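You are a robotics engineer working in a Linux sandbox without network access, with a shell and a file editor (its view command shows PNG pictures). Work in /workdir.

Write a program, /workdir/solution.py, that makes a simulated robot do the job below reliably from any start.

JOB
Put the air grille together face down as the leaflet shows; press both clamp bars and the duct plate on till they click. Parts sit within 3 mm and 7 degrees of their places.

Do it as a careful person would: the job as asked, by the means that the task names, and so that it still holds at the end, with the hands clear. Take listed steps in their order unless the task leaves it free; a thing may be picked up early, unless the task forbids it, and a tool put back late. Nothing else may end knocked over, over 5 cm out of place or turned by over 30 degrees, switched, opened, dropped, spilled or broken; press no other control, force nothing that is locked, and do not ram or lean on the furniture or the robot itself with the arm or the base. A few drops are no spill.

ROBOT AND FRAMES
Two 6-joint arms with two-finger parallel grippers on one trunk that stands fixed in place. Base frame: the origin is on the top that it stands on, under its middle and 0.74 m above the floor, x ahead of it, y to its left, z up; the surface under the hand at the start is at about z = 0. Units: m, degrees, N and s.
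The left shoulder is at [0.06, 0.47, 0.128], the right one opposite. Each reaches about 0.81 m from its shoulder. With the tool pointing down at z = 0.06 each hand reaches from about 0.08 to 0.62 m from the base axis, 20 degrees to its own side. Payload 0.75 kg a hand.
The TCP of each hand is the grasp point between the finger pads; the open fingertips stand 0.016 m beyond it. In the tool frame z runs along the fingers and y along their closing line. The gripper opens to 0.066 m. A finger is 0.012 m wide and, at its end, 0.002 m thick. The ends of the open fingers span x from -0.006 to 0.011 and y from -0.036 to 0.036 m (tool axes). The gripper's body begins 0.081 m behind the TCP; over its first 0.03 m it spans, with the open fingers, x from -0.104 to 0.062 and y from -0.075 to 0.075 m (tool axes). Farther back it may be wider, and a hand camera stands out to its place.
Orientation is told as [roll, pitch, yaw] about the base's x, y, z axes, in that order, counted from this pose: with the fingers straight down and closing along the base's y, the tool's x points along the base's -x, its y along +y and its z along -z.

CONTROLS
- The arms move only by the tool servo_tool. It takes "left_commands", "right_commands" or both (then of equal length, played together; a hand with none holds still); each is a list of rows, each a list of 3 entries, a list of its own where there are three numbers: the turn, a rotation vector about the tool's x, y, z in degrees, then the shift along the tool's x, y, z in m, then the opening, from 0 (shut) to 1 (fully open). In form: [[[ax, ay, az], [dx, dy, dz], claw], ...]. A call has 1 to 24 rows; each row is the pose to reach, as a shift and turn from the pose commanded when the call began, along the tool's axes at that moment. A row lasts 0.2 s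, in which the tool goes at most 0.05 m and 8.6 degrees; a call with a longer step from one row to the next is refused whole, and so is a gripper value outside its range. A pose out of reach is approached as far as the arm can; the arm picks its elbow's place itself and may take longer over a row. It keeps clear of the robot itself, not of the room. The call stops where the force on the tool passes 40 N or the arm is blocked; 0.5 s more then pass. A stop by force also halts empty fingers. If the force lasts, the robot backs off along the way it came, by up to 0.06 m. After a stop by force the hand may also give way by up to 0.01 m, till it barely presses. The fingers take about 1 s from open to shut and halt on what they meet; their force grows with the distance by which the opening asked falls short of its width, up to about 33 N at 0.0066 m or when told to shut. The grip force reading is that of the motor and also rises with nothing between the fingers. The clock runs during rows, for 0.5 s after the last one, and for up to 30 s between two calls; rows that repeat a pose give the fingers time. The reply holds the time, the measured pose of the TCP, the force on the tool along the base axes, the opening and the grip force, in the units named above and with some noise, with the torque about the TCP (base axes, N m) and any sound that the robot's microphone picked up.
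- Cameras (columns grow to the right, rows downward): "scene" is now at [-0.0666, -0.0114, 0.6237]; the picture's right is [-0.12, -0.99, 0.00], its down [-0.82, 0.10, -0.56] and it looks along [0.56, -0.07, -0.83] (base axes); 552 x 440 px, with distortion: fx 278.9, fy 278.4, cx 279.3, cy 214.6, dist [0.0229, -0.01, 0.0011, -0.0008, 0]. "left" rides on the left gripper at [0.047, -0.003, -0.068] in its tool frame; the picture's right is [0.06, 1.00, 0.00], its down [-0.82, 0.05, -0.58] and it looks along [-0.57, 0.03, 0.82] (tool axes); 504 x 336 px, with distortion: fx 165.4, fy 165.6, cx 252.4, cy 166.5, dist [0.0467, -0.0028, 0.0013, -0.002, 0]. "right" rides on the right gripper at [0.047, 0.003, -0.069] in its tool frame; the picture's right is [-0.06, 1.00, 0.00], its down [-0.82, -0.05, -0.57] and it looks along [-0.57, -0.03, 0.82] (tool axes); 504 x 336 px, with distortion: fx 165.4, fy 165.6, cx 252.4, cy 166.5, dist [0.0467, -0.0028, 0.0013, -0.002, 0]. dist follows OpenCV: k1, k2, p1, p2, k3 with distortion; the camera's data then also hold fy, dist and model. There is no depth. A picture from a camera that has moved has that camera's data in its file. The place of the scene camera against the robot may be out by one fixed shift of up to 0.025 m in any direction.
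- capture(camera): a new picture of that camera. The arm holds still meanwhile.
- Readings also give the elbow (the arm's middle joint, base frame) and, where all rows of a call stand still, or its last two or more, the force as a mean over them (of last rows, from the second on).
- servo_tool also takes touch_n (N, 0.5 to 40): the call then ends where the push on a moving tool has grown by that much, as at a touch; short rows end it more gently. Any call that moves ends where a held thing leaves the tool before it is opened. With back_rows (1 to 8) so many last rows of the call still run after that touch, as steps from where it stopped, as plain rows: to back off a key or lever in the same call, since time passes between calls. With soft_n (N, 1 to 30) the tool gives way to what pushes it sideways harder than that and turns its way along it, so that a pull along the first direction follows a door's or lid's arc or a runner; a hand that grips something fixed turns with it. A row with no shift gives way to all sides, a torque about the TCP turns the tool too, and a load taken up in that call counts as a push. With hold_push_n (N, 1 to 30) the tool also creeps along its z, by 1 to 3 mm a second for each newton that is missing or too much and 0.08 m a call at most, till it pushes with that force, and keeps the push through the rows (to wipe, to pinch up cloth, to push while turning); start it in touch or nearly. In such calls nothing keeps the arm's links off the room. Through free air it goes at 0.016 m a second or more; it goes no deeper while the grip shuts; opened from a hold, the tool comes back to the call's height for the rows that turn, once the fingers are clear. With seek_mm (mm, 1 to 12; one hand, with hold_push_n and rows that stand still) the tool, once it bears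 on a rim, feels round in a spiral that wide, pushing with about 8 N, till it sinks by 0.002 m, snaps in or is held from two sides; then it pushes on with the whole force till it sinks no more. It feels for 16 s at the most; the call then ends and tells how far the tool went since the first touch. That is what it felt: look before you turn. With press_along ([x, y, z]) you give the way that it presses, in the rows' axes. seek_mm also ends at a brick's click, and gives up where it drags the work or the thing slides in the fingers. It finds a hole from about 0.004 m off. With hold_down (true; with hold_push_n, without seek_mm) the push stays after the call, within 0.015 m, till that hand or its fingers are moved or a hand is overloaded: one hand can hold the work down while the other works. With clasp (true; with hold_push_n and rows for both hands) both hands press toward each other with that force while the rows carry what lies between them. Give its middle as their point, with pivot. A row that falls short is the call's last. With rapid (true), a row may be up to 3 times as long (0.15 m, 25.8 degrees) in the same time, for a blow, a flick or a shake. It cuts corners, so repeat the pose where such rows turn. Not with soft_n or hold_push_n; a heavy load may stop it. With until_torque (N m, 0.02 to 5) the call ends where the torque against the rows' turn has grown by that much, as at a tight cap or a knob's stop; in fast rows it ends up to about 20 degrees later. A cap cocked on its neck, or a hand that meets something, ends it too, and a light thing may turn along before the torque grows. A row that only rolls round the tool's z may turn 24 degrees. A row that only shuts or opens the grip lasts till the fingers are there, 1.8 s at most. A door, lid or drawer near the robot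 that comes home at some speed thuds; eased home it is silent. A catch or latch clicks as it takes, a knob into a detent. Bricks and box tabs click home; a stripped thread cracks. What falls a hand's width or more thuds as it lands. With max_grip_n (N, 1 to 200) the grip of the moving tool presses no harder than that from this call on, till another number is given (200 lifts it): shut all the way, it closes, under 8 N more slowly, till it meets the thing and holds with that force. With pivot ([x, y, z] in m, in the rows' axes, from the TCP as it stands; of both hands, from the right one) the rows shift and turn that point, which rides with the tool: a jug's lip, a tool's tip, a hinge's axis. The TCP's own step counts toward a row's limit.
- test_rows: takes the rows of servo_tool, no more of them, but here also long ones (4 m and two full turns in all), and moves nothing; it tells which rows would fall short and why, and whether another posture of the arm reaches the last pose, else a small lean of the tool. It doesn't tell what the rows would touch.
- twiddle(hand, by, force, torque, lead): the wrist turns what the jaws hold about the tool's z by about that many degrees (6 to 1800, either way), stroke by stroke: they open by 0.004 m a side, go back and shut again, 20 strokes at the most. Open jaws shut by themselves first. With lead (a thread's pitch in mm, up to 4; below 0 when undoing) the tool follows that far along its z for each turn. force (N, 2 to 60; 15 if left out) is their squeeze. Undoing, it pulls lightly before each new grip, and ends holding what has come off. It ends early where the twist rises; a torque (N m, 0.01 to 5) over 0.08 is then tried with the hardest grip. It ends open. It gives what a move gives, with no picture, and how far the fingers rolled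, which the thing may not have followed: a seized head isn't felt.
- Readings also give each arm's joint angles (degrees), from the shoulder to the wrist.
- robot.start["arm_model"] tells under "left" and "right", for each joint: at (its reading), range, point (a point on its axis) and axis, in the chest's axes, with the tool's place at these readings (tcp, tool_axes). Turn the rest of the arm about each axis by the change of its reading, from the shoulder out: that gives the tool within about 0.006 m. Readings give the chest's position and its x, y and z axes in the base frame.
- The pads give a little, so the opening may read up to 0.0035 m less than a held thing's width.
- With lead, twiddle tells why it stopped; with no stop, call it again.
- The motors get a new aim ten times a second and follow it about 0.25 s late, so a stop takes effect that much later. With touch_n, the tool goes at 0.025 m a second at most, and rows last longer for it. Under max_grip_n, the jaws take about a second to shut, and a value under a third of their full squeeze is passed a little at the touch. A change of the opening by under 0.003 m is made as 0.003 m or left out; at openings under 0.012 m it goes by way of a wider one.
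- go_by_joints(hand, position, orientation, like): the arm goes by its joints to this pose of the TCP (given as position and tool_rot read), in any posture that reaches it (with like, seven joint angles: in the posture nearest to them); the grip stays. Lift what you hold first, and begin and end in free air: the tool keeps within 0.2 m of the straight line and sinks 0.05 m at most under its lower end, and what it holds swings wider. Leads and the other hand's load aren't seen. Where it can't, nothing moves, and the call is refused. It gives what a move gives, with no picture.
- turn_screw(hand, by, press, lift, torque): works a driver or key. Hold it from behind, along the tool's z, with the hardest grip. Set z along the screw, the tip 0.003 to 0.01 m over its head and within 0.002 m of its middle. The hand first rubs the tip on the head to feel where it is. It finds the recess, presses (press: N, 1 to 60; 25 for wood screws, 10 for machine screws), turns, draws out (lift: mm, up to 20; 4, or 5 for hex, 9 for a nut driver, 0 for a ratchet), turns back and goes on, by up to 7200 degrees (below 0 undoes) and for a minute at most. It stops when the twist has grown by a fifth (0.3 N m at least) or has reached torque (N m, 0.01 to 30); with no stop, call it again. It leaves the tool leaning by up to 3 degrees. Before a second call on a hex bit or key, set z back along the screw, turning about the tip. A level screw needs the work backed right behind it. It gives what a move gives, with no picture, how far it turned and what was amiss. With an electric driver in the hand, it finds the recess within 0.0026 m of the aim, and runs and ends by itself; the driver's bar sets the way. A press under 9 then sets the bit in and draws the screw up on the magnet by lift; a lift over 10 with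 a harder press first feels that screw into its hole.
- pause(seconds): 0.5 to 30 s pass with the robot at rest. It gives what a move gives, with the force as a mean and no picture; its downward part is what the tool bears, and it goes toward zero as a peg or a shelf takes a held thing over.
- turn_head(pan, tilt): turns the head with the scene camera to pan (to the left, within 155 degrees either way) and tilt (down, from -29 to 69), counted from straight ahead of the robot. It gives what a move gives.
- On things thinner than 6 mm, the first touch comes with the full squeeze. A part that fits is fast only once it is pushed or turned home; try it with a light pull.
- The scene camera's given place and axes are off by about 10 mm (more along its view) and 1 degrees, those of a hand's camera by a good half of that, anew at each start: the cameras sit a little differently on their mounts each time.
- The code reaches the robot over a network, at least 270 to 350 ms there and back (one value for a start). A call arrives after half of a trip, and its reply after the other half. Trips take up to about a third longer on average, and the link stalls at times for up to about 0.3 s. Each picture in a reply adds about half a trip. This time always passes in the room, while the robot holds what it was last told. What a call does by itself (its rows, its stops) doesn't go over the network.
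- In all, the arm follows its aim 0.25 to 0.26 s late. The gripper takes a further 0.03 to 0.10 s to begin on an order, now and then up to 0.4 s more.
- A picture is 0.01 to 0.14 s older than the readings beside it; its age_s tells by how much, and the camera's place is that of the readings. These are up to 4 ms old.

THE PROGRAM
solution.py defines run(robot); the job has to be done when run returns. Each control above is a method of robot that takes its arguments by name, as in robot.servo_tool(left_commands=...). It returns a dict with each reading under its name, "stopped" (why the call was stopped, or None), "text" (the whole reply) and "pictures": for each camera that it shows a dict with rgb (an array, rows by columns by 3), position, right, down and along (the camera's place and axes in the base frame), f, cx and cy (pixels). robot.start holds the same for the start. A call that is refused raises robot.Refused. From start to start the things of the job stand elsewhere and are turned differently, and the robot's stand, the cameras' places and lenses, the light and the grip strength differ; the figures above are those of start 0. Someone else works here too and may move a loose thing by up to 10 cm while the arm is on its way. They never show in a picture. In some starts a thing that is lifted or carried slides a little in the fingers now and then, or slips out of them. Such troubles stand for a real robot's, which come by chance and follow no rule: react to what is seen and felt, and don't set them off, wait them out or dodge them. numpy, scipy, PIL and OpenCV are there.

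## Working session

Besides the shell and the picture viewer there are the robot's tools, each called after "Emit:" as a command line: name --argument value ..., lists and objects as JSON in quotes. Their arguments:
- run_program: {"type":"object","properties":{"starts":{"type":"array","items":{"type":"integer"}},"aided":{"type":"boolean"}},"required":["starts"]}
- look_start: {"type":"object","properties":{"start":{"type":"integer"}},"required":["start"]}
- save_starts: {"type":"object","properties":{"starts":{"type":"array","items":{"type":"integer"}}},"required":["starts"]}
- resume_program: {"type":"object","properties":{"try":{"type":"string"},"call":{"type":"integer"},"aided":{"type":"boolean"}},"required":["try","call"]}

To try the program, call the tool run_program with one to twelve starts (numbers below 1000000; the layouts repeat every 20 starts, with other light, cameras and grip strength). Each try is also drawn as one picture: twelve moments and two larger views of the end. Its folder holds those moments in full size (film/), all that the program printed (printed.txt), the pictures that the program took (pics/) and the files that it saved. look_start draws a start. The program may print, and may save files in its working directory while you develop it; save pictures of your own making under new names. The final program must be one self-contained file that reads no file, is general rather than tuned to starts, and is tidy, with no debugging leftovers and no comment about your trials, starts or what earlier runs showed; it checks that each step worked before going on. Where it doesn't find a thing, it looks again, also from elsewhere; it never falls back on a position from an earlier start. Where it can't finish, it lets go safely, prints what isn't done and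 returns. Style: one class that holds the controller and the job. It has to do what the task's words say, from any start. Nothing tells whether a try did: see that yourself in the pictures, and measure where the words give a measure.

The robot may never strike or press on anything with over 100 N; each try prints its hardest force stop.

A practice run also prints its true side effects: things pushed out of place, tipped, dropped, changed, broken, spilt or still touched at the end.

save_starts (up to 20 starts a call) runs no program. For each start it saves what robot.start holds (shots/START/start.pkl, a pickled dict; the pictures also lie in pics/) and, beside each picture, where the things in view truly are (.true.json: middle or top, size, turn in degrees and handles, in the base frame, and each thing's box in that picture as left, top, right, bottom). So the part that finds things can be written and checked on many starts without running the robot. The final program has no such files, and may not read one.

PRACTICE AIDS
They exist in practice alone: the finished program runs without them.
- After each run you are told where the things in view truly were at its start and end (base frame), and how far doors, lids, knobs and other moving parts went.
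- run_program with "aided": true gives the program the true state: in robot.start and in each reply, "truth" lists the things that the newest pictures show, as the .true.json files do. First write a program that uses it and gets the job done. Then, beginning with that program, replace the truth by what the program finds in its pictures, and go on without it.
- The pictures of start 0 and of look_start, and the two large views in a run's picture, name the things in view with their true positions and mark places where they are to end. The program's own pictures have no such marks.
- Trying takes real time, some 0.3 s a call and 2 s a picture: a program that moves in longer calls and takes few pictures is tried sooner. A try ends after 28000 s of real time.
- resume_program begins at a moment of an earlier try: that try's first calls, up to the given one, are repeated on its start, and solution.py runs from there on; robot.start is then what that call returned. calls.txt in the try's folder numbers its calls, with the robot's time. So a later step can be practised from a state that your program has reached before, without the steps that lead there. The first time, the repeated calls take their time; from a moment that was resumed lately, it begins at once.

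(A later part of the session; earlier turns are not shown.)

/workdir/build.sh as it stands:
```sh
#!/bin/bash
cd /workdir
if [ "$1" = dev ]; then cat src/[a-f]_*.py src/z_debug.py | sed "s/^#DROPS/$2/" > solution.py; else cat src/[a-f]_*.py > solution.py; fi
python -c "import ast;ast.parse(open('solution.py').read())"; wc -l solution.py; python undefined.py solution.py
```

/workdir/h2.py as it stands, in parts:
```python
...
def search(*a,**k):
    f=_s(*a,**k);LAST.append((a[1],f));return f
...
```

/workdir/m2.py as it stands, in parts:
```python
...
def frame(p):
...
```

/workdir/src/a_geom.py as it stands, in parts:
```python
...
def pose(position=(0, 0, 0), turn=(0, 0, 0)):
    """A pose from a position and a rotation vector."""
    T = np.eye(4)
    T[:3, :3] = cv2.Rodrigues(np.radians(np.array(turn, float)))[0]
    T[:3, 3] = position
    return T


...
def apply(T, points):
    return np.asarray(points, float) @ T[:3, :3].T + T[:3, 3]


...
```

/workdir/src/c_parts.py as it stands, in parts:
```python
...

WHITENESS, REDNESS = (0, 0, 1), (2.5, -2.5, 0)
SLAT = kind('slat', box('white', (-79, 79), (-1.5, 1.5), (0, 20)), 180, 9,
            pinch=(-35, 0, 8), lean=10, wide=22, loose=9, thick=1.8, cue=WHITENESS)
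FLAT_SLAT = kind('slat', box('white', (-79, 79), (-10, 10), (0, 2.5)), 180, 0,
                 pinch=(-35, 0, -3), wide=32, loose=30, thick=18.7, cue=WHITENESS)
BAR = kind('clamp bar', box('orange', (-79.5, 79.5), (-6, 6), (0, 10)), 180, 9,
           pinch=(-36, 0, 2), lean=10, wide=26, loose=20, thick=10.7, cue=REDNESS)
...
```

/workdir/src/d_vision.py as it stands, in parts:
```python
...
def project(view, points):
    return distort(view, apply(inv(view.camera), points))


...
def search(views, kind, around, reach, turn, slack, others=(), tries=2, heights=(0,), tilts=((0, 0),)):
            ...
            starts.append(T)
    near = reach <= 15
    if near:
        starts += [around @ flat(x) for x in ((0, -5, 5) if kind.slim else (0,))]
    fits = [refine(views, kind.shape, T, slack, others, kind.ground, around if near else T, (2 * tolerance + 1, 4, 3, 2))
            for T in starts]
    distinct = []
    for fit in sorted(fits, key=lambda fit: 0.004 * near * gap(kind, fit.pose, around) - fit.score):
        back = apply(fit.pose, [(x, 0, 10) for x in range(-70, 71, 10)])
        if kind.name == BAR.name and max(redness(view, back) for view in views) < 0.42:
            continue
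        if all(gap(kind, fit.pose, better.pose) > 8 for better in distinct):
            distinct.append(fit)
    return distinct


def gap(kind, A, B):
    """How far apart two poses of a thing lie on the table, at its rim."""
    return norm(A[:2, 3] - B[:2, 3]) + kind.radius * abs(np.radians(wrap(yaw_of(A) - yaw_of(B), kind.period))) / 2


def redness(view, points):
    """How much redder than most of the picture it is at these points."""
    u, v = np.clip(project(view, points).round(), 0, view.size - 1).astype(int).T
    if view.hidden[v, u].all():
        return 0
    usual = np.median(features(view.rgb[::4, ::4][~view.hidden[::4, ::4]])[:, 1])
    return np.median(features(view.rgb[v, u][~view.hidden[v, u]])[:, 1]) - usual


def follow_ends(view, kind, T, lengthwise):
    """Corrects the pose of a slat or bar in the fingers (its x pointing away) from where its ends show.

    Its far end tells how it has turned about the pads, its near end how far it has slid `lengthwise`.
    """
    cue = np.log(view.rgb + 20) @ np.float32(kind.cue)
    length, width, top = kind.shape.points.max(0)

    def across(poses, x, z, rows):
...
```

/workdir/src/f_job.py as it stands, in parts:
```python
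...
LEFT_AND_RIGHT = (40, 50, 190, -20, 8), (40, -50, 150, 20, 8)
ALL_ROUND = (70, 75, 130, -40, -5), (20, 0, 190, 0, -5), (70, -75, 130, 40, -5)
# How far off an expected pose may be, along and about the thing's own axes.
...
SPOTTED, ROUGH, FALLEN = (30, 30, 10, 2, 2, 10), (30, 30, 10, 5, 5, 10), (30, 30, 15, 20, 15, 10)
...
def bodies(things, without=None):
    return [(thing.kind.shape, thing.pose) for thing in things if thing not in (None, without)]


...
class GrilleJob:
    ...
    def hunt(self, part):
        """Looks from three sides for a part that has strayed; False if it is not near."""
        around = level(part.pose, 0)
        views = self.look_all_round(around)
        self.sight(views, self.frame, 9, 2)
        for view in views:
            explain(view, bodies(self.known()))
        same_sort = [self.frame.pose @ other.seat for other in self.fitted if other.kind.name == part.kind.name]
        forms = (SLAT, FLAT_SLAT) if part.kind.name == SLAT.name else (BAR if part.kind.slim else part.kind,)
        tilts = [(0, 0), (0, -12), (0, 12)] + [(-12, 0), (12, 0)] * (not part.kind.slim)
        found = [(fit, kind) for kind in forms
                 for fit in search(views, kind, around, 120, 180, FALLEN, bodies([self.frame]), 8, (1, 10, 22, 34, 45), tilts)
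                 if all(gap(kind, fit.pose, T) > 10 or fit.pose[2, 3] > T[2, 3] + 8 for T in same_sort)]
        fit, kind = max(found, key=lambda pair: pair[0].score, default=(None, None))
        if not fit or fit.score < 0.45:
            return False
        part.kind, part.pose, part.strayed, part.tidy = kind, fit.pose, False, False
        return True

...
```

```bash
cd /workdir; sed -n 380,740p src/f_job.py; cat src/z_debug.py
```

```text
    def plan_pick(self, part, seat):
        """The hand that is to take a part, and its grip; if need be, one that cannot reach the seat as yet."""
        near = side_of(part.pose)
        seats = self.mouths(self.frame.pose, part.kind, seat)
        choices = [(near, seats), (OTHER[near], seats), (near, [part.pose])]
        for hand, goals in [('right', [part.pose]), ('left', [part.pose])] if part.kind is FLAT_SLAT else choices:
            grip = self.plan(hand, part, goals, self.watcher(hand, part.kind))
            if grip is not None:
                return hand, grip
        return None, None

    def lookout(self, hand):
        """The pose from which a hand's camera sees the frame over a corner."""
        centre = self.frame.pose[:3, 3]
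        yaw = heading(hand, centre)
        yaw += np.clip(wrap(yaw_of(self.frame.pose) + 45 - yaw, 90), -25, 25)
        return hand_at(apply(flat(*centre[:2], 0, yaw), (-165, 0, 135)), yaw, 35)

    def seats_in_reach(self, frame, spare):
        """Whether all seats still to fill could be reached, with some length of arm to `spare`."""
        return all(any(self.reachable('right' if kind in (CASSETTE, PLATE) else 'left', mouth @ grip, spare)
                       for mouth in self.mouths(frame, kind, seat)[:1] for _, grip in grips(kind)[::-1])
                   for kind, seat in STEPS[len(self.fitted):])

    # ------------------------------------------------------------ handling

    def grasp(self, hand, thing, grip, slack, margin=6):
        """Comes down on a thing, looking once more from close by, and shuts the fingers on it."""
        arm, kind = self.arms[hand], thing.kind
        clear = flat(z=kind.top - kind.pinch[2] + margin)
        arm.opening = kind.wide if kind.slim else max(kind.wide, 40)
        self.travel(hand, thing.pose @ clear @ grip, min(self.tool(hand)[2, 3] - 10, 120))
        expect(self.sight([self.look(hand)], thing, 6, 2, slack, 0.45), f'the {kind.name} is not where it was')
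        arm.opening = kind.wide
        self.steady(hand, thing.pose @ clear @ grip, 1.5)
        if kind is FLAT_SLAT:
            self.glide(hand, thing.pose @ grip, 4)
        else:
            self.steady(hand, thing.pose @ grip, 1)
        seen = inv(self.tool(hand)) @ thing.pose
        self.grip(hand, 0)
        if kind in (BAR, FLAT_SLAT) and abs(arm.width - kind.rolled.thick) < abs(arm.width - kind.thick):
            thing.kind = kind.rolled
        if abs(arm.width - thing.kind.thick) > 1.4:
            thing.kind = kind
            self.grip(hand, kind.wide)
            raise Trouble(f'the fingers missed the {kind.name}')
        # Shutting centres the thing between the pads and turns it parallel to them.
        tips = pose((3, 0, 16))
        miss = unpose(inv(tips) @ seen @ grip @ tips)
        thing.in_hand = tips @ pose(miss[:3] * (1, 0, 1), miss[3:] * (0, 1, 0)) @ inv(grip @ tips)
        thing.home = thing.pose
        arm.held = thing

    def release(self, hand):
        arm = self.arms[hand]
        kind, arm.held = arm.held.kind, None
        self.grip(hand, kind.loose)

    def shift_frame(self, in_reach):
        """Slides the frame as little as is needed to make `in_reach(frame pose, spare length)` hold."""
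        start = level(self.frame.pose)
        if in_reach(start, 0 if self.fitted else 6):
            return
        corners = list(product((-105, 105), (-105, 105), (0,)))

        def bother(T):
            """The boards lie close by on both sides, so going sideways counts for more."""
            before, after = apply(start, corners)[:, 1], apply(T, corners)[:, 1]
            return gap(FRAME, start, T) + 3 * max(after.max() - before.max(), before.min() - after.min(), 0)

        goals = sorted((flat(x, y) @ start @ flat(yaw=yaw) for x, y, yaw in
                        product(range(-100, 1, 10), range(-90, 91, 10), range(-25, 26, 5))), key=bother)
        goal = next((T for T in goals if in_reach(T, 12)), None)
        expect(goal is not None, 'the frame is out of reach')
        hand = self.free_hand(start)
        self.sight_frame(self.hover(hand, start, CLOSE_ABOVE))
        grip = self.plan(hand, self.frame, [raised(goal, 25)])
        expect(grip is not None, 'the frame is out of reach')
        self.grasp(hand, self.frame, grip, LEVEL)
        self.glide(hand, level(goal, self.frame.pose[2, 3]) @ inv(self.frame.in_hand), 5)
        self.release(hand)
        self.rise(hand, 45)
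        self.sight_frame(self.hover(hand, goal, CLOSE_ABOVE), 15, 5)

    def approach(self, part, seat):
        """Brings a hand over a part and tells whether it is there."""
        hand, grip = self.plan_pick(part, seat)
        if not hand:
            return False
        racked = part.kind is SLAT and part.tidy
        self.park(OTHER[hand])
        self.arms[hand].opening = SLAT.wide if racked else OPEN
        self.travel(hand, within_reach(hand, part.pose @ grip @ pose((0, 0, -60))))
        return self.sight([self.look(hand)], part, 12 if racked else 20, 90 if part.kind is SHUTTER else 8,
                          LEVEL if part.kind.slim else TILTED, 0.7 if part.kind.slim and part.tidy else 0.5,
                          (0, -8) if part.tidy else (0,))

    def leads(self, kind):
        """The known loose parts of a kind and, when they are used up, the places where one might be."""
        yield from [part for part in self.loose if part.kind.name == kind.name]
        overview = self.overview()
        explain(overview, bodies(self.known()))
        likely = [thing.pose for form in ((FLAT_SLAT, SLAT) if kind is SLAT else (kind,))
                  for thing in self.spot(overview, form)[:2]]
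        for T in likely + [self.frame.pose] + SEARCH_PLACES:
            self.loose.append(new_thing(kind, T, strayed=True))
            yield self.loose[-1]

    def find(self, kind, seat):
        """A loose part of this kind, with a hand over it."""
        for part in self.leads(kind):
            for _ in range(3):
                if part.strayed and not self.hunt(part):
                    break
                if self.approach(part, seat):
                    return part
                part.strayed = True
            self.loose.remove(part)
        raise Trouble(f'no {kind.name} is to be found')

    def pick(self, kind, seat):
        """Finds a part and lifts it."""
        self.shift_frame(self.seats_in_reach)
        part = self.find(kind, seat)
        if part.kind.slim and part.tidy:
            part.pose = level(part.pose)
        # Should the grip fail, the part is looked for anew.
        part.strayed = True
        hand, grip = self.plan_pick(part, seat)
        expect(hand, f'the {kind.name} is out of reach')
        self.park(OTHER[hand])
        self.grasp(hand, part, grip, LEVEL if part.kind.slim else TILTED, 6 if part.tidy else 14)
        self.loose.remove(part)
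        self.rise(hand, 30)
        return hand

    def hand_over(self, giver):
        """Passes a slat or bar to the other hand, which takes it a quarter turn further round."""
        taker, part = OTHER[giver], self.arms[giver].held
        kind, side = part.kind.rolled, SIDE[giver]
        middle = part.in_hand @ facing_away(part) @ flat(z=part.kind.top / 2)
        self.park(taker)
        self.travel(giver, pose(MEETING, (-45 * side, 0, 0)) @ inv(middle), MEETING[2])
        turned = new_thing(kind, self.tool(giver) @ middle @ pose(turn=(90 * side, 0, 0)) @ flat(0, 0, -kind.top / 2, 180))
        turned.tidy = False
        grip = tips_at(kind.pinch, 0, 20)
        self.arms[taker].opening = OPEN
        self.travel(taker, turned.pose @ flat(z=70) @ grip, 0)
        views = []
        for aside in (-50 * np.sign(turned.pose[2, 1]), 0):
            self.glide(taker, turned.pose @ flat(0, aside, 45) @ grip)
            views.append(self.look(taker))
        fits = search(views, kind, turned.pose, 15, 9, TILTED, heights=(0, -7, 7))
        expect(fits and fits[0].score > 0.45, f'the {kind.name} is not seen in the other hand')
        turned.pose = fits[0].pose
        self.arms[giver].held = None
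        try:
            self.grasp(taker, turned, grip, LEVEL)
        finally:
            self.arms[giver].held = part
        turned.home = part.home
        self.release(giver)
        self.rise(giver, 60)
        self.park(giver)
        return taker

    def above(self, part, height):
        """The tool's pose for holding a part over its seat with its underside at a height."""
        return self.frame.pose @ raised(part.seat, height - part.seat[2, 3]) @ inv(part.in_hand)

    def bring_over(self, hand, seat):
        """Carries the held part to its seat, the way round that suits the arm best."""
        part = self.arms[hand].held
        kind, grip = part.kind, inv(part.in_hand)
        self.shift_frame(lambda frame, spare: any(self.reachable(hand, mouth @ grip, spare - 6)
                                                  for mouth in self.mouths(frame, kind, seat)))
        strains = [self.strain(hand, within_reach(hand, mouth @ grip), self.watcher(hand, kind))
                   + stretch(hand, mouth @ grip) - stretch(hand, within_reach(hand, mouth @ grip))
                   for mouth in self.mouths(self.frame.pose, kind, seat)]
        part.seat = seat @ flat(yaw=kind.period * np.argmin(strains))
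        if kind in (CASSETTE, PLATE):
            self.watch(OTHER[hand])
        else:
            self.park(OTHER[hand])
        # Held a little ahead, a long part leaves the near rim in view and shows its own near end well.
        first = self.above(part, kind.mouth + 18) @ pose((0 if kind in (CASSETTE, PLATE) else -12, 0, 0))
        self.travel(hand, within_reach(hand, first), first[2, 3] + 7)
        self.measure(hand, afresh=True)

    def line_up(self, hand, part):
        for _ in range(4):
            self.steady(hand, self.above(part, part.kind.mouth + (4 if part.tidy else 7)))
            miss = self.measure(hand)
            if abs(miss[:2]).max() < 0.9 and abs(miss[5]) < (2 if part.kind is SHUTTER else 0.6):
                return
        expect(abs(miss[:2]).max() < 3, f'the {part.kind.name} cannot be brought over its seat')

    def enter(self, hand, part):
        """Dips a slat or bar below the rim. An end that catches there tips it, which tells which way it is off."""
        for _ in range(4):
            self.line_up(hand, part)
            before = part.in_hand
            self.glide(hand, self.above(part, part.kind.mouth - 7), 4)
            self.measure(hand)
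            tipped = unpose(inv(before) @ part.in_hand)[4]
            if abs(tipped) < 1.6:
                return
            self.rise(hand, 14)
            part.in_hand = part.in_hand @ flat(-2 * np.sign(tipped))
        raise Trouble(f'the {part.kind.name} catches on the rim')

    def lower_in(self, hand, seat):
        """Lines the held part up over its seat and lowers it in."""
        part = self.arms[hand].held
        kind = part.kind
        self.bring_over(hand, seat)
        if kind.slim:
            self.enter(hand, part)
        else:
            self.line_up(hand, part)
            self.glide(hand, self.above(part, kind.mouth - 3), 4)
        if kind is SLAT:
            self.steady(hand, self.above(part, 19))
        self.clicked = False
        self.glide(hand, self.above(part, seat[2, 3] + (kind in (BAR, PLATE))), 5)
        miss = self.measure(hand)
        expect(self.clicked or miss[2] < (4.5 if part.tidy else 7) and abs(miss[3:5]).max() < 5,
               f'the {kind.name} did not go in')

    def leave(self, hand):
        """Lets go of the part in its seat."""
        self.placed = self.arms[hand].held
        self.release(hand)

    def press_home(self, hand):
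        """Presses the held part and lets go of it if it clicks. A bar is first gripped near its middle."""
        part = self.arms[hand].held
        if part.kind is BAR and not self.clicked:
            self.grip(hand, BAR.loose)
            seated = self.frame.pose @ raised(part.seat, 1)
            tools = [seated @ facing_away(part) @ tips_at(BETWEEN_SLATS, 0, lean) for lean in range(10, 36, 5)]
            self.steady(hand, min(tools, key=lambda T: max(stretch(hand, T), LONGEST - 15)), 0.8)
            part.in_hand = inv(self.tool(hand)) @ seated
            self.grip(hand, 0)
        try:
            self.press(hand)
        finally:
            if self.clicked:
                self.leave(hand)
        self.lift_off(hand)
        return self.clicked

    def place(self, kind, seat):
        """Takes a part, turns it the right way up, and leaves it in its seat. Gives the hand that did so."""
        hand = next((hand for hand, arm in self.arms.items() if arm.held), None) or self.pick(kind, seat)
        if self.arms[hand].held.kind is not kind:
            hand = self.hand_over(hand)
        if kind not in (BAR, PLATE):
            self.lower_in(hand, seat)
            self.leave(hand)
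            self.rise(hand, 45)
            return hand
        for presses in range(4):
            # A bar that goes into its seat and will not click is upside down.
            if kind is BAR and presses == 2:
                hand = self.hand_over(self.hand_over(hand))
            self.lower_in(hand, seat)
            if self.press_home(hand):
                return hand
            expect(not self.placed, f'the {kind.name} came loose again')
        raise Trouble(f'the {kind.name} did not click')

    def confirm(self, views):
        """Whether the part just placed is seen in its seat; if so, it counts as part of the frame from now on."""
        part, work = self.placed, assembled(self.fitted + [self.placed])
        fits = search(views, work, level(self.frame.pose), 9, 2, LEVEL)
        if not fits or fits[0].score < 0.45:
            return False
        self.frame.pose = fits[0].pose
        part.pose = self.frame.pose @ part.seat
        slack = (0.7, 0.7, 1, 1, 0.7, 0.5) if part.kind.slim else (3, 3, 3, 3, 3, 5)
        if not self.sight(views, part, 1, 0, slack) or (abs(self.off_seat(part)) > (3, 3, 4, 5, 5, 6)).any():
            return False
        self.fitted.append(part)
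        self.frame.kind, self.placed = work, None
        return True

    def fit(self, kind, seat):
        """Puts a part into its seat and checks it, from all round if the first look leaves doubt."""
        if not self.placed:
            hand = self.place(kind, seat)
            self.arms[hand].opening = OPEN
            self.glide(hand, within_reach(hand, self.tool(hand) @ pose((-10, 0, 0))))
            if self.confirm([self.look(hand)]):
                return
            self.find_frame()
        if kind in (BAR, PLATE) and not self.clicked or not self.confirm(self.look_all_round(self.frame.pose)):
            self.loose.insert(0, new_thing(kind, self.frame.pose @ seat, strayed=True))
            self.placed = None
            raise Trouble(f'the {kind.name} is not in its seat')

    def put_back(self, hand):
        """Sets the held part down where it was taken from."""
        part = self.arms[hand].held
        goal = part.home @ inv(part.in_hand)
        self.park(OTHER[hand])
        self.travel(hand, within_reach(hand, raised(goal, 25)), goal[2, 3] + part.kind.mouth + 16)
        self.steady(hand, within_reach(hand, raised(goal, 12)))
        self.glide(hand, within_reach(hand, goal), 5)
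        self.loose.insert(0, new_thing(part.kind, part.pose, strayed=True))
        self.release(hand)
        self.rise(hand, 45)

    def free_hands(self, let_go):
        """Gets both hands into the open and notes where a part fell; puts a held part back if told to `let_go`."""
        for arm in self.arms.values():
            if arm.held and (arm.width < arm.held.kind.thick - 1.2 or 'left the tool' in self.reply['text']):
                self.loose.insert(0, new_thing(arm.held.kind, arm.held.pose, strayed=True))
                arm.held = None
        for hand, arm in sorted(self.arms.items(), key=lambda item: item[1].held is not None):
            if self.tool(hand)[2, 3] < 200:
                self.lift_off(hand, 50)
            else:
                self.take_hold(hand)
            if arm.held and let_go:
                self.put_back(hand)

    def persist(self, step, attempts):
        """Carries out a step, getting clear and starting it anew after each mishap; False if it never works."""
        for attempt in range(attempts):
            try:
                if attempt:
                    self.free_hands(let_go=attempt % 2 == 0)
                    if self.frame:
                        self.find_frame()
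                step()
                return True
            except (Trouble, self.robot.Refused) as trouble:
                print(trouble)
        return False

    def stand_clear(self):
        self.free_hands(let_go=True)
        for hand in SIDE:
            self.park(hand)

    def run(self):
        self.persist(self.stand_clear, 2)
        if self.persist(self.get_bearings, 3):
            for kind, seat in STEPS:
                if not self.persist(partial(self.fit, kind, seat), 8):
                    break
        self.persist(self.stand_clear, 3)
        missing = [kind.name for kind, _ in STEPS[len(self.fitted):]]
        print('Not fitted: ' + ', '.join(missing) if missing else 'The grille is assembled.')


def run(robot):
    GrilleJob(robot).run()


# ---- development only
import pickle, time, traceback, os
np.set_printoptions(precision=1, suppress=True, linewidth=200)
LOG = open('dev.txt', 'w'); SHOTS = []; NSHOT = [0]; T0 = time.time(); SHOTFILE = open('shots.pk', 'wb')
DROPS = {}; MODE = ''
#DROPS
_print = print
def say(*a): _print(*a, file=LOG, flush=True)
def print(*a): _print(*[str(x)[:110] for x in a]); say('TROUBLE', *a)
_search = search
def flush(keep=0):
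    while len(SHOTS) > keep: pickle.dump(SHOTS.pop(0), SHOTFILE); SHOTFILE.flush()
def NAME(shape): return next((n for n, k in globals().items() if isinstance(k, Record) and getattr(k, 'shape', None) is shape), 'FRAME')
def search(views, kind, around, reach, turn, slack, others=(), *a, **k):
    t = time.process_time(); fs = _search(views, kind, around, reach, turn, slack, others, *a, **k)
    for view in views:
        if hasattr(view, 'fits'): view.fits += [(NAME(kind.shape), f.pose, f.score, around) for f in fs[:1 if reach < 100 else 3]]
    say('   search', NAME(kind.shape), reach, ' ; '.join(f'sc {f.score:.2f} d {unpose(inv(around) @ f.pose)}' for f in fs[:1]), [round(float(f.score), 2) for f in fs[1:3]], f'{time.process_time() - t:.1f}s')
    return fs
class Spy:
    def __init__(s, robot): s.r = robot; s.start = robot.start; s.Refused = robot.Refused; s.n = 0; s.truth = None
    def __getattr__(s, name):
        def call(**k):
            r = getattr(s.r, name)(**k); s.n += 1
            if r.get('truth'): s.truth = r['truth']
            extra = [l for l in r['text'].split('\n') if not re.match(r'(time|left_|right_|chest|head pan|left joints|right joints)', l)]
            if name != 'capture' and (extra or r['stopped']): say(f'  #{s.n} {name} !!', extra or r['stopped'], {a: b for a, b in k.items() if a.endswith('_n')})
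            return r
        return call
class Debug(GrilleJob):
    def look(s, camera):
        flush(3)
        raw = {}
        r0 = s.robot
        class Tap:
            def capture(_, camera): raw.update(r0.capture(camera=camera)); return raw
        s.robot = Tap()
        try: v = super().look(camera)
        finally: s.robot = r0
        v.fits = []
        SHOTS.append(dict(call=r0.n, cam=camera, pic=raw['pictures'][camera], camera=v.camera, fits=v.fits, truth=raw.get('truth'),
                          frame=s.frame and s.frame.pose, fitted=[(NAME(q.kind.shape), q.seat) for q in s.fitted], loose=[(NAME(q.kind.shape), q.pose, q.strayed) for q in s.loose],
                          held={h: (NAME(a.held.kind.shape), a.held.in_hand) for h, a in s.arms.items() if a.held},
                          tools={h: s.tool(h) for h in SIDE}, mounts={h: a.mount for h, a in s.arms.items()}, widths={h: a.width for h, a in s.arms.items()}))
        say(f'  look {NSHOT[0]} {camera} #{r0.n} t={s.reply["time"]} real={time.time()-T0:.0f}'); NSHOT[0] += 1
        return v
    def tr(s, name, near):
        L = [t for t in s.robot.truth or [] if t['name'].endswith(name)]
        if L:
            t = min(L, key=lambda t: norm(np.array(t['centre']) * 1000 - near[:3, 3] - (0, 0, 8)))
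            return flat(*np.array(t['centre'][:2]) * 1000, t['centre'][2] * 1000 - t['size'][2] * 500, t['yaw'] + 90 * ('bar' in name)), t['tilt']
    def sight_held(s, view, p, afresh):
        a = p.pose
        try: super().sight_held(view, p, afresh)
        finally: view.fits.append((NAME(p.kind.shape), p.pose, 1, a)); say('   held d', unpose(inv(a) @ p.pose))
    def rel(s, p):
        a, b = s.tr('frame', s.frame.pose), s.tr(p.kind.name, p.pose)
        if a and b:
            F = a[0] @ flat(yaw=180 * round((yaw_of(s.frame.pose) - yaw_of(a[0])) / 180)); u = unpose(inv(p.seat) @ inv(F) @ b[0]); return f'truth {u[:3]} yaw {wrap(u[5], p.kind.period):.0f} tilt {b[1]}'
    def measure(s, hand, afresh=False):
        m = super().measure(hand, afresh)
        say('   MEASURE', m, s.rel(s.arms[hand].held), 'F', s.reply[hand + '_wrist_force'])
        return m
    def confirm(s, views):
        p = s.placed; r = super().confirm(views); say('   CHECK', p.kind.name, s.off_seat(p), s.rel(p), r); return r
    def calibrate(s, hand, thing):
        r = super().calibrate(hand, thing); say('offsets', hand, s.arms[hand].offsets, r); return r
    def grasp(s, hand, thing, grip, *a, **k):
        say('PLAN', hand, NAME(thing.kind.shape), len(s.fitted), 'lean', round(180 - tilt_of(grip)), 'at', unpose(thing.pose), 'tidy', thing.tidy)
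        return super().grasp(hand, thing, grip, *a, **k)
    def grip(s, hand, opening):
        try: super().grip(hand, opening)
        finally: say(f'  grip {hand} {opening} -> {s.arms[hand].width:.1f} #{s.robot.n}', s.reply[hand + '_finger_force'])
    def press(s, hand, *a, **k):
        A = s.tool(hand); r = super().press(hand, *a, **k); say('  pressed', s.tool(hand)[:3, 3] - A[:3, 3], s.reply[hand + '_wrist_force']); return r
    def hunt(s, part):
        r = GrilleJob.hunt(s, part); c = apply(part.pose, (0, 0, part.kind.top / 2))
        L = [t for t in s.robot.truth or [] if t['name'].endswith(part.kind.name)]
        t = L and min(L, key=lambda t: norm(np.array(t['centre']) * 1000 - c))
        say('>> HUNT', r, NAME(part.kind.shape), c, f'yaw {yaw_of(part.pose):.0f} tilt {tilt_of(part.pose):.0f}', t and f"truth {np.array(t['centre']) * 1000} yaw {t['yaw']} tilt {t['tilt']}")
        return r
    def drop(s, hand, seat):
        """open the fingers somewhere on the way to the seat"""
        p = s.arms[hand].held; rng = np.random.default_rng(int(abs(s.robot.start['left_position'][0]) * 1e4) + len(s.fitted) + s.robot.n)
        p.seat = min((seat @ flat(yaw=y) for y in range(0, 360, p.kind.period)), key=lambda S: s.strain(hand, within_reach(hand, s.frame.pose @ raised(S, 50) @ inv(p.in_hand))) if 1 else 0)
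        goal = within_reach(hand, s.above(p, p.kind.mouth + 25)); start = s.tool(hand); start[2, 3] = goal[2, 3]
        u = rng.uniform(0.15, 1); J = s.joints_for(hand, within_reach(hand, start)) * (1 - u) + u * s.joints_for(hand, goal)
        s.park(OTHER[hand]); s.travel(hand, tool_pose(hand, J), goal[2, 3]); say('DROP', round(u, 2), unpose(p.pose))
        s.arms[hand].opening = p.kind.thick + 12; s.arms[hand].held = None
        s.send(hand, [s.arms[hand].aim] * 3); s.loose.insert(0, new_thing(p.kind, p.pose, strayed=True)); s.rise(hand, 40)
    def bring_over(s, hand, seat):
        if DROPS.get(len(s.fitted)):
            DROPS[len(s.fitted)] -= 1; s.drop(hand, seat); raise Trouble('dropped on purpose')
        return super().bring_over(hand, seat)
    def collect(s):
        s.stand_clear(); s.get_bearings(); k = int(abs(s.robot.start['left_position'][0]) * 1e4) % 4
        for kind, seat in STEPS[:k]: s.persist(partial(s.fit, kind, seat), 2)
        for kind, seat in STEPS[k:k + 3] + STEPS[7:8] + STEPS[9:11]:
            try:
                strays = [p for p in s.loose if p.strayed]; s.loose = [p for p in s.loose if not p.strayed]
                hand = s.pick(kind, seat); s.drop(hand, seat); lead = s.loose[0]
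                say('VIEWS', NSHOT[0], NAME(kind.shape)); s.look_all_round(level(lead.pose, 0))
            except Trouble as t:
                print(t); s.free_hands(True)
for _n in ('hand_over', 'put_back', 'free_hands', 'find_frame'):
    def _wrap(n):
        def f(s, *a, **k):
            say('>>', n, [x if isinstance(x, (str, bool)) else getattr(getattr(x, 'kind', x), 'name', '') for x in a], k, f'#{s.robot.n}')
            return getattr(GrilleJob, n)(s, *a, **k)
        return f
    setattr(Debug, _n, _wrap(_n))
def run(robot):
    try: job = Debug(Spy(robot)); job.collect() if MODE == 'collect' else job.run()
    except Exception:
        say(traceback.format_exc()); print(traceback.format_exc().splitlines()[-1][:200])
    finally:
        flush()
```

```bash
cd /workdir; cat h3.py; cat hd.py; cat h2.py; cat dev.py; cat ev.py; cat u3.py
```

```text
from hd import *
import multiprocessing as mp
_s=search;LAST=[]
def search(*a,**k):
    f=_s(*a,**k);LAST.append((a[1],f));return f
import hd;hd.search=search
def one(c):
    r,i,k,S=c;j=job_of(S);p=j.loose[0];LAST.clear();j.hunt(p);out=[]
    for kk,fs in LAST[1:]:
        for f in fs[:4]:
            if f.score<.38: continue
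            cc=apply(f.pose,(0,0,kk.top/2));t=min(truths(S,kk.name),key=lambda t:norm(np.array(t['centre'])*1000-cc));e=inv(f.pose)[:3,:3]@(np.array(t['centre'])*1000-cc)
            s=sweep(j.views,kk.shape,f.pose,np.outer((0,-40,40),f.pose[:3,0]),2)
            tint=[]
            for v in j.views:
                u,w=np.clip(project(v,apply(f.pose,[(x,0,kk.top) for x in range(-70,71,10)])).round(),0,v.size-1).astype(int).T
                L=np.log(v.rgb+20);ok=~v.hidden[w,u]
                if ok.sum()>3: tint.append(np.median(L[w,u][ok],0)-np.median(L[::4,::4][~v.hidden[::4,::4]],0))
            tint=np.median(tint,0) if tint else np.zeros(3)
            out.append((norm(e[1:])<9,abs(e[0])<10,f.score,s[1:].max()/s[0],tint[2],tint[2]-tint[0],f'{r[4:]} {i}'))
    return out
C=[c for c in cases(RUNS) if c[2]=='SLAT']
R=sum(mp.Pool(2).map(one,C,1),[])
for name,sel in (('true',lambda o:o[0] and o[1]),('slid',lambda o:o[0] and not o[1]),('false',lambda o:not o[0])):
    L=sorted([o for o in R if sel(o)],key=lambda o:-o[2]);print(name,len(L))
    print(' | '.join(f'{o[2]:.2f} r{o[3]:.2f} b{o[4]:.2f} c{o[5]:.2f}' for o in L[:26]))
from dev import *
import re
def cases(runs):
    for r in runs:
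        S=loadrun(r);txt=open(f'runs/{r}/dev.txt').read()
        for m in re.finditer(r'VIEWS (\d+) (\w+)',txt):
            i=int(m[1])
            if i+2<len(S): yield r,i,m[2],S[i:i+3]
RUNS=['020_start2']+[f'021_start{k}' for k in (4,5,8,11,14,19)]
exec(open('src/f_job.py').read())
def job_of(S):
    j=GrilleJob.__new__(GrilleJob);sh=S[0]
    j.arms={h:Record(held=None) for h in SIDE}
    j.fitted=[Record(kind=globals()[n],seat=T) for n,T in sh['fitted']]
    j.frame=new_thing(assembled(j.fitted) if j.fitted else FRAME,sh['frame'])
    j.loose=[new_thing(globals()[n],T,s) for n,T,s in sh['loose']]
    j.views=[viewof(s) for s in S];j.look_all_round=lambda T:j.views
    return j
def truths(S,name):
    T={}
    for s in S:
        for t in s['truth']:
            if t['name'].endswith(name): T[tuple(np.round(np.array(t['centre'])*200))]=t
    return list(T.values())
from hd import *
import multiprocessing as mp
_s=search;LAST=[]
def search(*a,**k):
    f=_s(*a,**k);LAST.append((a[1],f));return f
import hd;hd.search=search
def one(c):
    r,i,k,S=c;j=job_of(S);p=j.loose[0];t0=time.time();LAST.clear();lead=p.pose[:3,3].copy()
    ok=j.hunt(p);cc=apply(p.pose,(0,0,p.kind.top/2));t=min(truths(S,p.kind.name),key=lambda t:norm(np.array(t['centre'])*1000-cc))
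    sc=' '.join(f"{kk.name[:2]}{'F' if kk is FLAT_SLAT else ''}:{[round(float(f.score),2) for f in fs[:3]]}" for kk,fs in LAST[1:])
    Z=(inv(level(p.pose))@p.pose)
    txt=f"{r[4:]} {i} {k[:4]} {ok} {'FLAT' if p.kind is FLAT_SLAT else ''} err {(cc-np.array(t['centre'])*1000).round()} z{cc[2]:.0f} yaw {wrap(yaw_of(p.pose)-t['yaw']-90*('bar' in t['name']),p.kind.period):.0f} r/p {unpose(Z)[3:5].round()} T{t['tilt']} {sc} {time.time()-t0:.0f}s"
    return txt,[show(v,[(p.kind.shape,p.pose)] if ok else [],s=1,gamma=.8,crop=(90,40,410,270),text=f'{r[4:]} {i}') for v in j.views]
if __name__=='__main__':
    C=[c for c in cases(eval(sys.argv[2]) if len(sys.argv)>2 else RUNS) if re.search(sys.argv[1],f'{c[0][4:]} {c[1]} {c[2]}')]
    R=mp.Pool(2).map(one,C,1)
    for t,_ in R: print(t)
    pickle.dump([im for _,im in R],open('v/h2.pkl','wb'))
import glob,json,pickle,time,sys
exec(''.join(open(f).read() for f in sorted(glob.glob('/workdir/src/[a-e]_*.py'))))
from PIL import Image,ImageDraw
from zoom import stack
np.set_printoptions(precision=2,suppress=True,linewidth=200)
def loadv(f):
    d=json.load(open(f.replace('.png','.json')));d['rgb']=np.array(Image.open(f).convert('RGB'));v=make_view(d);v.raw=d['rgb'];v.name=f;return v
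def darkmask(v):
    g=cv2.GaussianBlur(v.raw.astype('f4').max(2),(0,0),1);m=(g<42).astype('u1');m[:135]=0
    m=cv2.morphologyEx(m,cv2.MORPH_OPEN,np.ones((7,7),'u1'))
    n,l=cv2.connectedComponents(m);keep=set(l[-5:,:].ravel())|set(l[200:,:3].ravel())|set(l[200:,-3:].ravel());keep.discard(0)
    v.hidden=cv2.dilate(np.isin(l,list(keep)).astype('u1'),np.ones((9,9),'u1'))>0
    return v
def show(v,fits,s=2,gamma=.7,crop=None,text=None,mask=False):
    """fits: (shape, pose[, colour])"""
    raw=v.raw.astype('f4')
    if mask: raw=raw+v.hidden[...,None]*np.array([0,0,70])+v.explained.any(0)[...,None]*np.array([0,50,0])
    im=cv2.resize(((raw.clip(0,255)/255.)**gamma*255).astype('u1'),None,fx=s,fy=s,interpolation=cv2.INTER_CUBIC)
    for sh,T,*c in fits:
        e=outline(v,sh,T)
        for u in e.pixels: cv2.circle(im,(int((u[0]+.5)*s),int((u[1]+.5)*s)),1 if s>2 else 0,c[0] if c else (0,255,0),-1)
    if crop is not None: im=im[int(crop[1]*s):int(crop[3]*s),int(crop[0]*s):int(crop[2]*s)]
    im=Image.fromarray(im)
    if text: ImageDraw.Draw(im).text((2,2),text,fill=(255,255,0))
    return im
def plot(series,title='',w=310,h=230,yr=None):
    im=Image.new('RGB',(w,h),'white');d=ImageDraw.Draw(im);P=np.array([(x,y) for x,y,*_ in series],float)
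    lo,hi=P.min(0)-1e-6,P.max(0)+1e-6
    if yr: lo[1],hi[1]=yr
    f=lambda x,y:(32+(x-lo[0])/(hi[0]-lo[0])*(w-40),h-16-(y-lo[1])/(hi[1]-lo[1])*(h-30))
    for k in np.linspace(0,1,5):
        y=lo[1]+k*(hi[1]-lo[1]);d.line([f(lo[0],y),f(hi[0],y)],fill=(220,220,220));d.text((0,f(0,y)[1]-5),'%.2f'%y,fill='black')
        x=lo[0]+k*(hi[0]-lo[0]);d.text((f(x,0)[0]-12,h-12),'%.0f'%x,fill='black')
    for x,y,c,*r in series:
        u,v=f(x,y);d.ellipse([u-2,v-2,u+2,v+2],fill=c if not r or r[0] else None,outline=c)
    d.text((60,0),title,fill='black');return im
def loadrun(d):
    import os
    if os.path.exists(f'/workdir/runs/{d}/shots.pkl'): return pickle.load(open(f'/workdir/runs/{d}/shots.pkl','rb'))
    f=open(f'/workdir/runs/{d}/shots.pk','rb');L=[]
    while True:
        try: L.append(pickle.load(f))
        except Exception: return L
def viewof(sh):
    v=make_view(sh['pic']);v.raw=sh['pic']['rgb'];v.camera=sh['camera'].copy()
    if sh['cam']!='scene': hide_fingers(v,sh['tools'][sh['cam']],sh['widths'][sh['cam']]+1)
    return v
def fitsof(sh):
    return [(globals()[n].shape,T) for n,T,sc,a in sh['fits']]
import sys,re
# ev.py run from_pattern [to_pattern]: compact log
L=open(f'runs/{sys.argv[1]}/dev.txt').read().split('\n')
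a=next(i for i,l in enumerate(L) if re.search(sys.argv[2],l))
b=next((i for i,l in enumerate(L) if i>a and len(sys.argv)>3 and re.search(sys.argv[3],l)),len(L)-1)
out='';
for l in L[a:b+1]:
    l=re.sub(r' +',' ',l).strip().replace('[ ','[').replace(' ]',']')
    if l.startswith('look'): w=l.split();out+=f'\nL{w[1]}{w[2][0]}{w[3]} ';continue
    if l.startswith('search FRAME'):
        m=re.search(r'sc ([\d.]+)',l);out+=f'F{m.group(1) if m else "-"} ' if int(l.split()[2])<20 else l[7:70]+' ';continue
    if l.startswith('search'): out+=re.sub(r' [\d.]+s$','',l[7:])[:90]+' ';continue
    if l.startswith('held'):
        v=re.search(r'\[(.*)\]',l).group(1).split();out+=f'h({v[0]},{v[2]},p{v[4]}) ';continue
    if l.startswith('MEASURE'): out+='M'+l[8:].split(' F ')[0].replace('truth','T');continue
    out+='\n'+l[:150]
print(out)
from dev import *
ims=[]
for r,ids in eval(sys.argv[1]):
    S=loadrun(r)
    for i in ids: ims.append(show(viewof(S[i]),[] if 'raw' in sys.argv else fitsof(S[i]),s=float(sys.argv[3]),gamma=.8,crop=eval(sys.argv[4]),text=f'{r} {i}'))
stack(ims,'v/a.png',int(sys.argv[2]))
```

```bash
cd /workdir; cp -r src src_v4; python - <<'E'
import re
def sub(f,a,b,n=1):
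    s=open(f).read(); assert s.count(a)>=1,(f,a); open(f,'w').write(s.replace(a,b) if n==0 else s.replace(a,b,n))
sub('src/d_vision.py','''        back = apply(fit.pose, [(x, 0, 10) for x in range(-70, 71, 10)])
        if kind.name == BAR.name and max(redness(view, back) for view in views) < 0.42:
''','''        if kind.name == BAR.name and max(tints(views, kind, fit.pose, REDNESS)) < 0.42:
''')
s=open('src/d_vision.py').read()
a=s.index('def redness');b=s.index('def follow_ends')
s=s[:a]+'''def tints(views, kind, T, cue):
    """How much more of a colour the top of a long part has than most of the picture, wherever it shows."""
    found = []
    for view in views:
        pixels = project(view, apply(T, [(x, 0, kind.top) for x in range(-70, 71, 10)]))
        u, v = np.clip(pixels.round(), 0, view.size - 1).astype(int).T
        colour = np.where(view.hidden, np.nan, np.log(view.rgb + 20) @ np.float32(cue))
        if not view.hidden[v, u].all():
            found.append(np.nanmedian(colour[v, u]) - np.nanmedian(colour[::4, ::4]))
    return found or [0]


'''+s[b:]
open('src/d_vision.py','w').write(s)
sub('src/c_parts.py','WHITENESS, REDNESS = (0, 0, 1), (2.5, -2.5, 0)','WHITENESS, PALENESS, REDNESS = (0, 0, 1), (-1, 0, 1), (2.5, -2.5, 0)')
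sub('src/f_job.py','ALL_ROUND = (70, 75, 130, -40, -5), (20, 0, 190, 0, -5), (70, -75, 130, 40, -5)','ALL_ROUND = (70, 75, 130, -40, 12), (20, 0, 190, 0, 8), (70, -75, 130, 40, 12)')
s=open('src/f_job.py').read()
a=s.index("        same_sort = ");b=s.index("        part.kind, part.pose, part.strayed, part.tidy = kind")
s=s[:a]+'''        seated = [self.frame.pose @ other.seat for other in self.fitted if other.kind.name == part.kind.name]
        forms = (SLAT, FLAT_SLAT) if part.kind.name == SLAT.name else (BAR if part.kind.slim else part.kind,)
        tilts = [(0, 0), (0, -12), (0, 12)] + [(-12, 0), (12, 0)] * (not part.kind.slim)
        found = [(fit, kind) for kind in forms for fit in
                 search(views, kind, around, 120, 180, FALLEN, bodies([self.frame]), 8, (1, 10, 22, 34, 46), tilts)
                 if fit.score > (0.42 if kind.slim else 0.35)
                 and (kind.name != SLAT.name or np.median(tints(views, kind, fit.pose, PALENESS)) > 0.13)
                 and all(gap(kind, fit.pose, T) > 10 or fit.pose[2, 3] > T[2, 3] + 8 for T in seated)]
        if not found:
            return False
        fit, kind = max(found, key=lambda pair: pair[0].score)
'''+s[b:]
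open('src/f_job.py','w').write(s)
E
./build.sh dev; timeout 560 python h2.py "SLAT|BAR"
```

```text
1549 solution.py
undefined []
no attr [] unused methods [] unused globals [] long [472, 1065, 1214]
start2 18 SLAT True  err [ 2. -1.  1.] z50 yaw -1 r/p [  1. -23.] T23 sl:[0.67, 0.52, 0.49] slF:[0.44, 0.37, 0.29] 26s
start2 23 SLAT True  err [ 2. -2.  1.] z20 yaw -1 r/p [ 1. -0.] T0 sl:[0.68, 0.52, 0.5] slF:[0.3, 0.28, 0.28] 26s
start2 28 SLAT True  err [ 2. -2.  1.] z42 yaw -1 r/p [-1. 12.] T12 sl:[0.63, 0.51, 0.51] slF:[0.38, 0.32, 0.26] 27s
start2 33 BAR True  err [ 2. -3.  1.] z9 yaw -1 r/p [-5. -0.] T3 cl:[0.67, 0.46, 0.42] 14s
start4 11 SLAT True FLAT err [ 3. -1.  0.] z31 yaw 1 r/p [ 0. 21.] T92 sl:[0.42, 0.35, 0.34] slF:[0.69, 0.52, 0.47] 27s
start4 16 SLAT True FLAT err [5. 5. 2.] z23 yaw 2 r/p [-38.   1.] T29 sl:[0.67, 0.65, 0.64] slF:[0.49, 0.46, 0.46] 24s
start4 21 SLAT True FLAT err [ 1. -1.  1.] z16 yaw 1 r/p [-4.  7.] T91 sl:[0.49, 0.44, 0.39] slF:[0.84, 0.68, 0.67] 26s
start4 26 BAR True  err [2. 2. 2.] z17 yaw -23 r/p [-4.  1.] T90 cl:[0.72, 0.67, 0.62] 13s
start5 11 SLAT True  err [ 0. -2.  1.] z38 yaw -1 r/p [ -8. -18.] T17 sl:[0.72, 0.69, 0.67] slF:[0.56, 0.53, 0.52] 22s
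start5 16 SLAT True  err [ 0. -2.  1.] z49 yaw 0 r/p [ 2. 22.] T22 sl:[0.68, 0.54, 0.54] slF:[0.5, 0.4, 0.34] 24s
start5 21 SLAT True  err [ 2. -3.  1.] z20 yaw 0 r/p [-7. -0.] T0 sl:[0.76, 0.7, 0.66] slF:[0.55, 0.43, 0.4] 24s
start5 30 BAR True  err [-0. -4.  3.] z10 yaw -1 r/p [ 4. -2.] T2 cl:[0.73, 0.51, 0.45] 12s
start8 11 SLAT True FLAT err [ 6. -2.  1.] z17 yaw -1 r/p [30.  1.] T57 sl:[0.48, 0.48, 0.43] slF:[0.55, 0.53, 0.46] 26s
start8 16 SLAT True FLAT err [ 9. -3. -4.] z12 yaw -2 r/p [16.  4.] T57 sl:[0.39, 0.39, 0.39] slF:[0.51, 0.5, 0.43] 26s
start8 21 SLAT True FLAT err [ 8. -1.  1.] z17 yaw -0 r/p [30.  0.] T57 sl:[0.47, 0.45, 0.44] slF:[0.69, 0.57, 0.51] 26s
start8 26 BAR True  err [ 7. -2.  2.] z17 yaw 68 r/p [ 7. -3.] T88 cl:[0.77, 0.63, 0.62] 14s
start11 26 SLAT True  err [-0. -1.  1.] z33 yaw 0 r/p [ 9. 17.] T16 sl:[0.65, 0.52, 0.52] slF:[0.43, 0.4, 0.38] 25s
start11 31 SLAT False  err [-1. -7. 61.] z87 yaw -3 r/p [1. 1.] T5 sl:[0.39, 0.3, 0.29] slF:[0.28, 0.28, 0.28] 24s
start11 38 BAR True  err [-3.  2.  0.] z11 yaw -0 r/p [ 0. -4.] T4 cl:[0.63, 0.56, 0.42] 13s
start14 26 SLAT True FLAT err [4. 1. 0.] z2 yaw -0 r/p [-1. -1.] T90 sl:[0.35, 0.33, 0.32] slF:[0.84, 0.58, 0.56] 26s
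start14 31 SLAT True FLAT err [3. 1. 0.] z5 yaw 1 r/p [-2. -0.] T90 sl:[0.3, 0.28, 0.24] slF:[0.66, 0.48, 0.44] 25s
start14 36 SLAT True FLAT err [3. 2. 1.] z6 yaw 0 r/p [-2.  1.] T90 sl:[0.33, 0.33, 0.28] slF:[0.54, 0.43, 0.39] 25s
start14 41 BAR True  err [3. 2. 1.] z48 yaw -1 r/p [-2. 27.] T25 cl:[0.51, 0.31, 0.3] 13s
start19 18 SLAT True FLAT err [3. 2. 0.] z7 yaw 1 r/p [9. 3.] T98 sl:[0.52, 0.37, 0.36] slF:[0.9, 0.67, 0.64] 22s
start19 23 SLAT True FLAT err [2. 1. 0.] z7 yaw 1 r/p [12.  3.] T101 sl:[0.51, 0.46, 0.34] slF:[0.87, 0.8, 0.66] 21s
start19 28 SLAT True FLAT err [2. 1. 2.] z9 yaw 2 r/p [14.  2.] T104 sl:[0.38, 0.31, 0.29] slF:[0.71, 0.49, 0.47] 20s
start19 33 BAR True  err [ 3. -1.  3.] z41 yaw 1 r/p [ 6. -8.] T8 cl:[0.45, 0.36, 0.35] 11s
```

Emit:
run_program --starts '[3]' --aided true

```text
start 3: the program ran to its end; ended at 833 s after 373 calls; force stops 0; side effects: none; picture: runs/022_start3/film.png
truly, at the start (base frame, m): grille frame middle [0.295, 0.017, 0.022], turned 2.0 degrees; grille slat middle [0.225, 0.27, 0.019], turned -90.0 degrees; grille slat middle [0.253, 0.27, 0.019], turned -90.0 degrees; grille slat middle [0.281, 0.27, 0.019], turned -90.0 degrees; grille slat middle [0.309, 0.27, 0.019], turned -90.0 degrees; grille slat middle [0.337, 0.27, 0.019], turned -90.0 degrees; grille slat middle [0.365, 0.27, 0.019], turned -90.0 degrees; grille slat middle [0.393, 0.27, 0.019], turned -90.0 degrees; filter cassette middle [0.227, -0.236, 0.021], turned -75.0 degrees; draught shutter middle [0.569, 0.324, 0.026], turned 94.0 degrees; clamp bar middle [0.427, 0.27, 0.014], turned 0.0 degrees; clamp bar middle [0.459, 0.27, 0.014], turned 0.0 degrees; duct plate middle [0.487, -0.222, 0.032], turned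 -90.0 degrees; grille slat board middle [0.38, 0.27, 0.009], turned -90.0 degrees; grille filter board middle [0.392, -0.221, 0.005], turned -90.0 degrees; air grille leaflet middle [0.679, 0.023, 0.133], turned -90.0 degrees
truly, at the end (base frame, m): grille frame middle [0.298, 0.013, 0.022], turned 3.0 degrees; draught shutter middle [0.298, 0.012, 0.079], turned -178.0 degrees; duct plate middle [0.298, 0.013, 0.059], turned -88.0 degrees; grille slat board middle [0.38, 0.27, 0.009], turned -90.0 degrees; grille filter board middle [0.392, -0.221, 0.005], turned -90.0 degrees
The grille is assembled.
```

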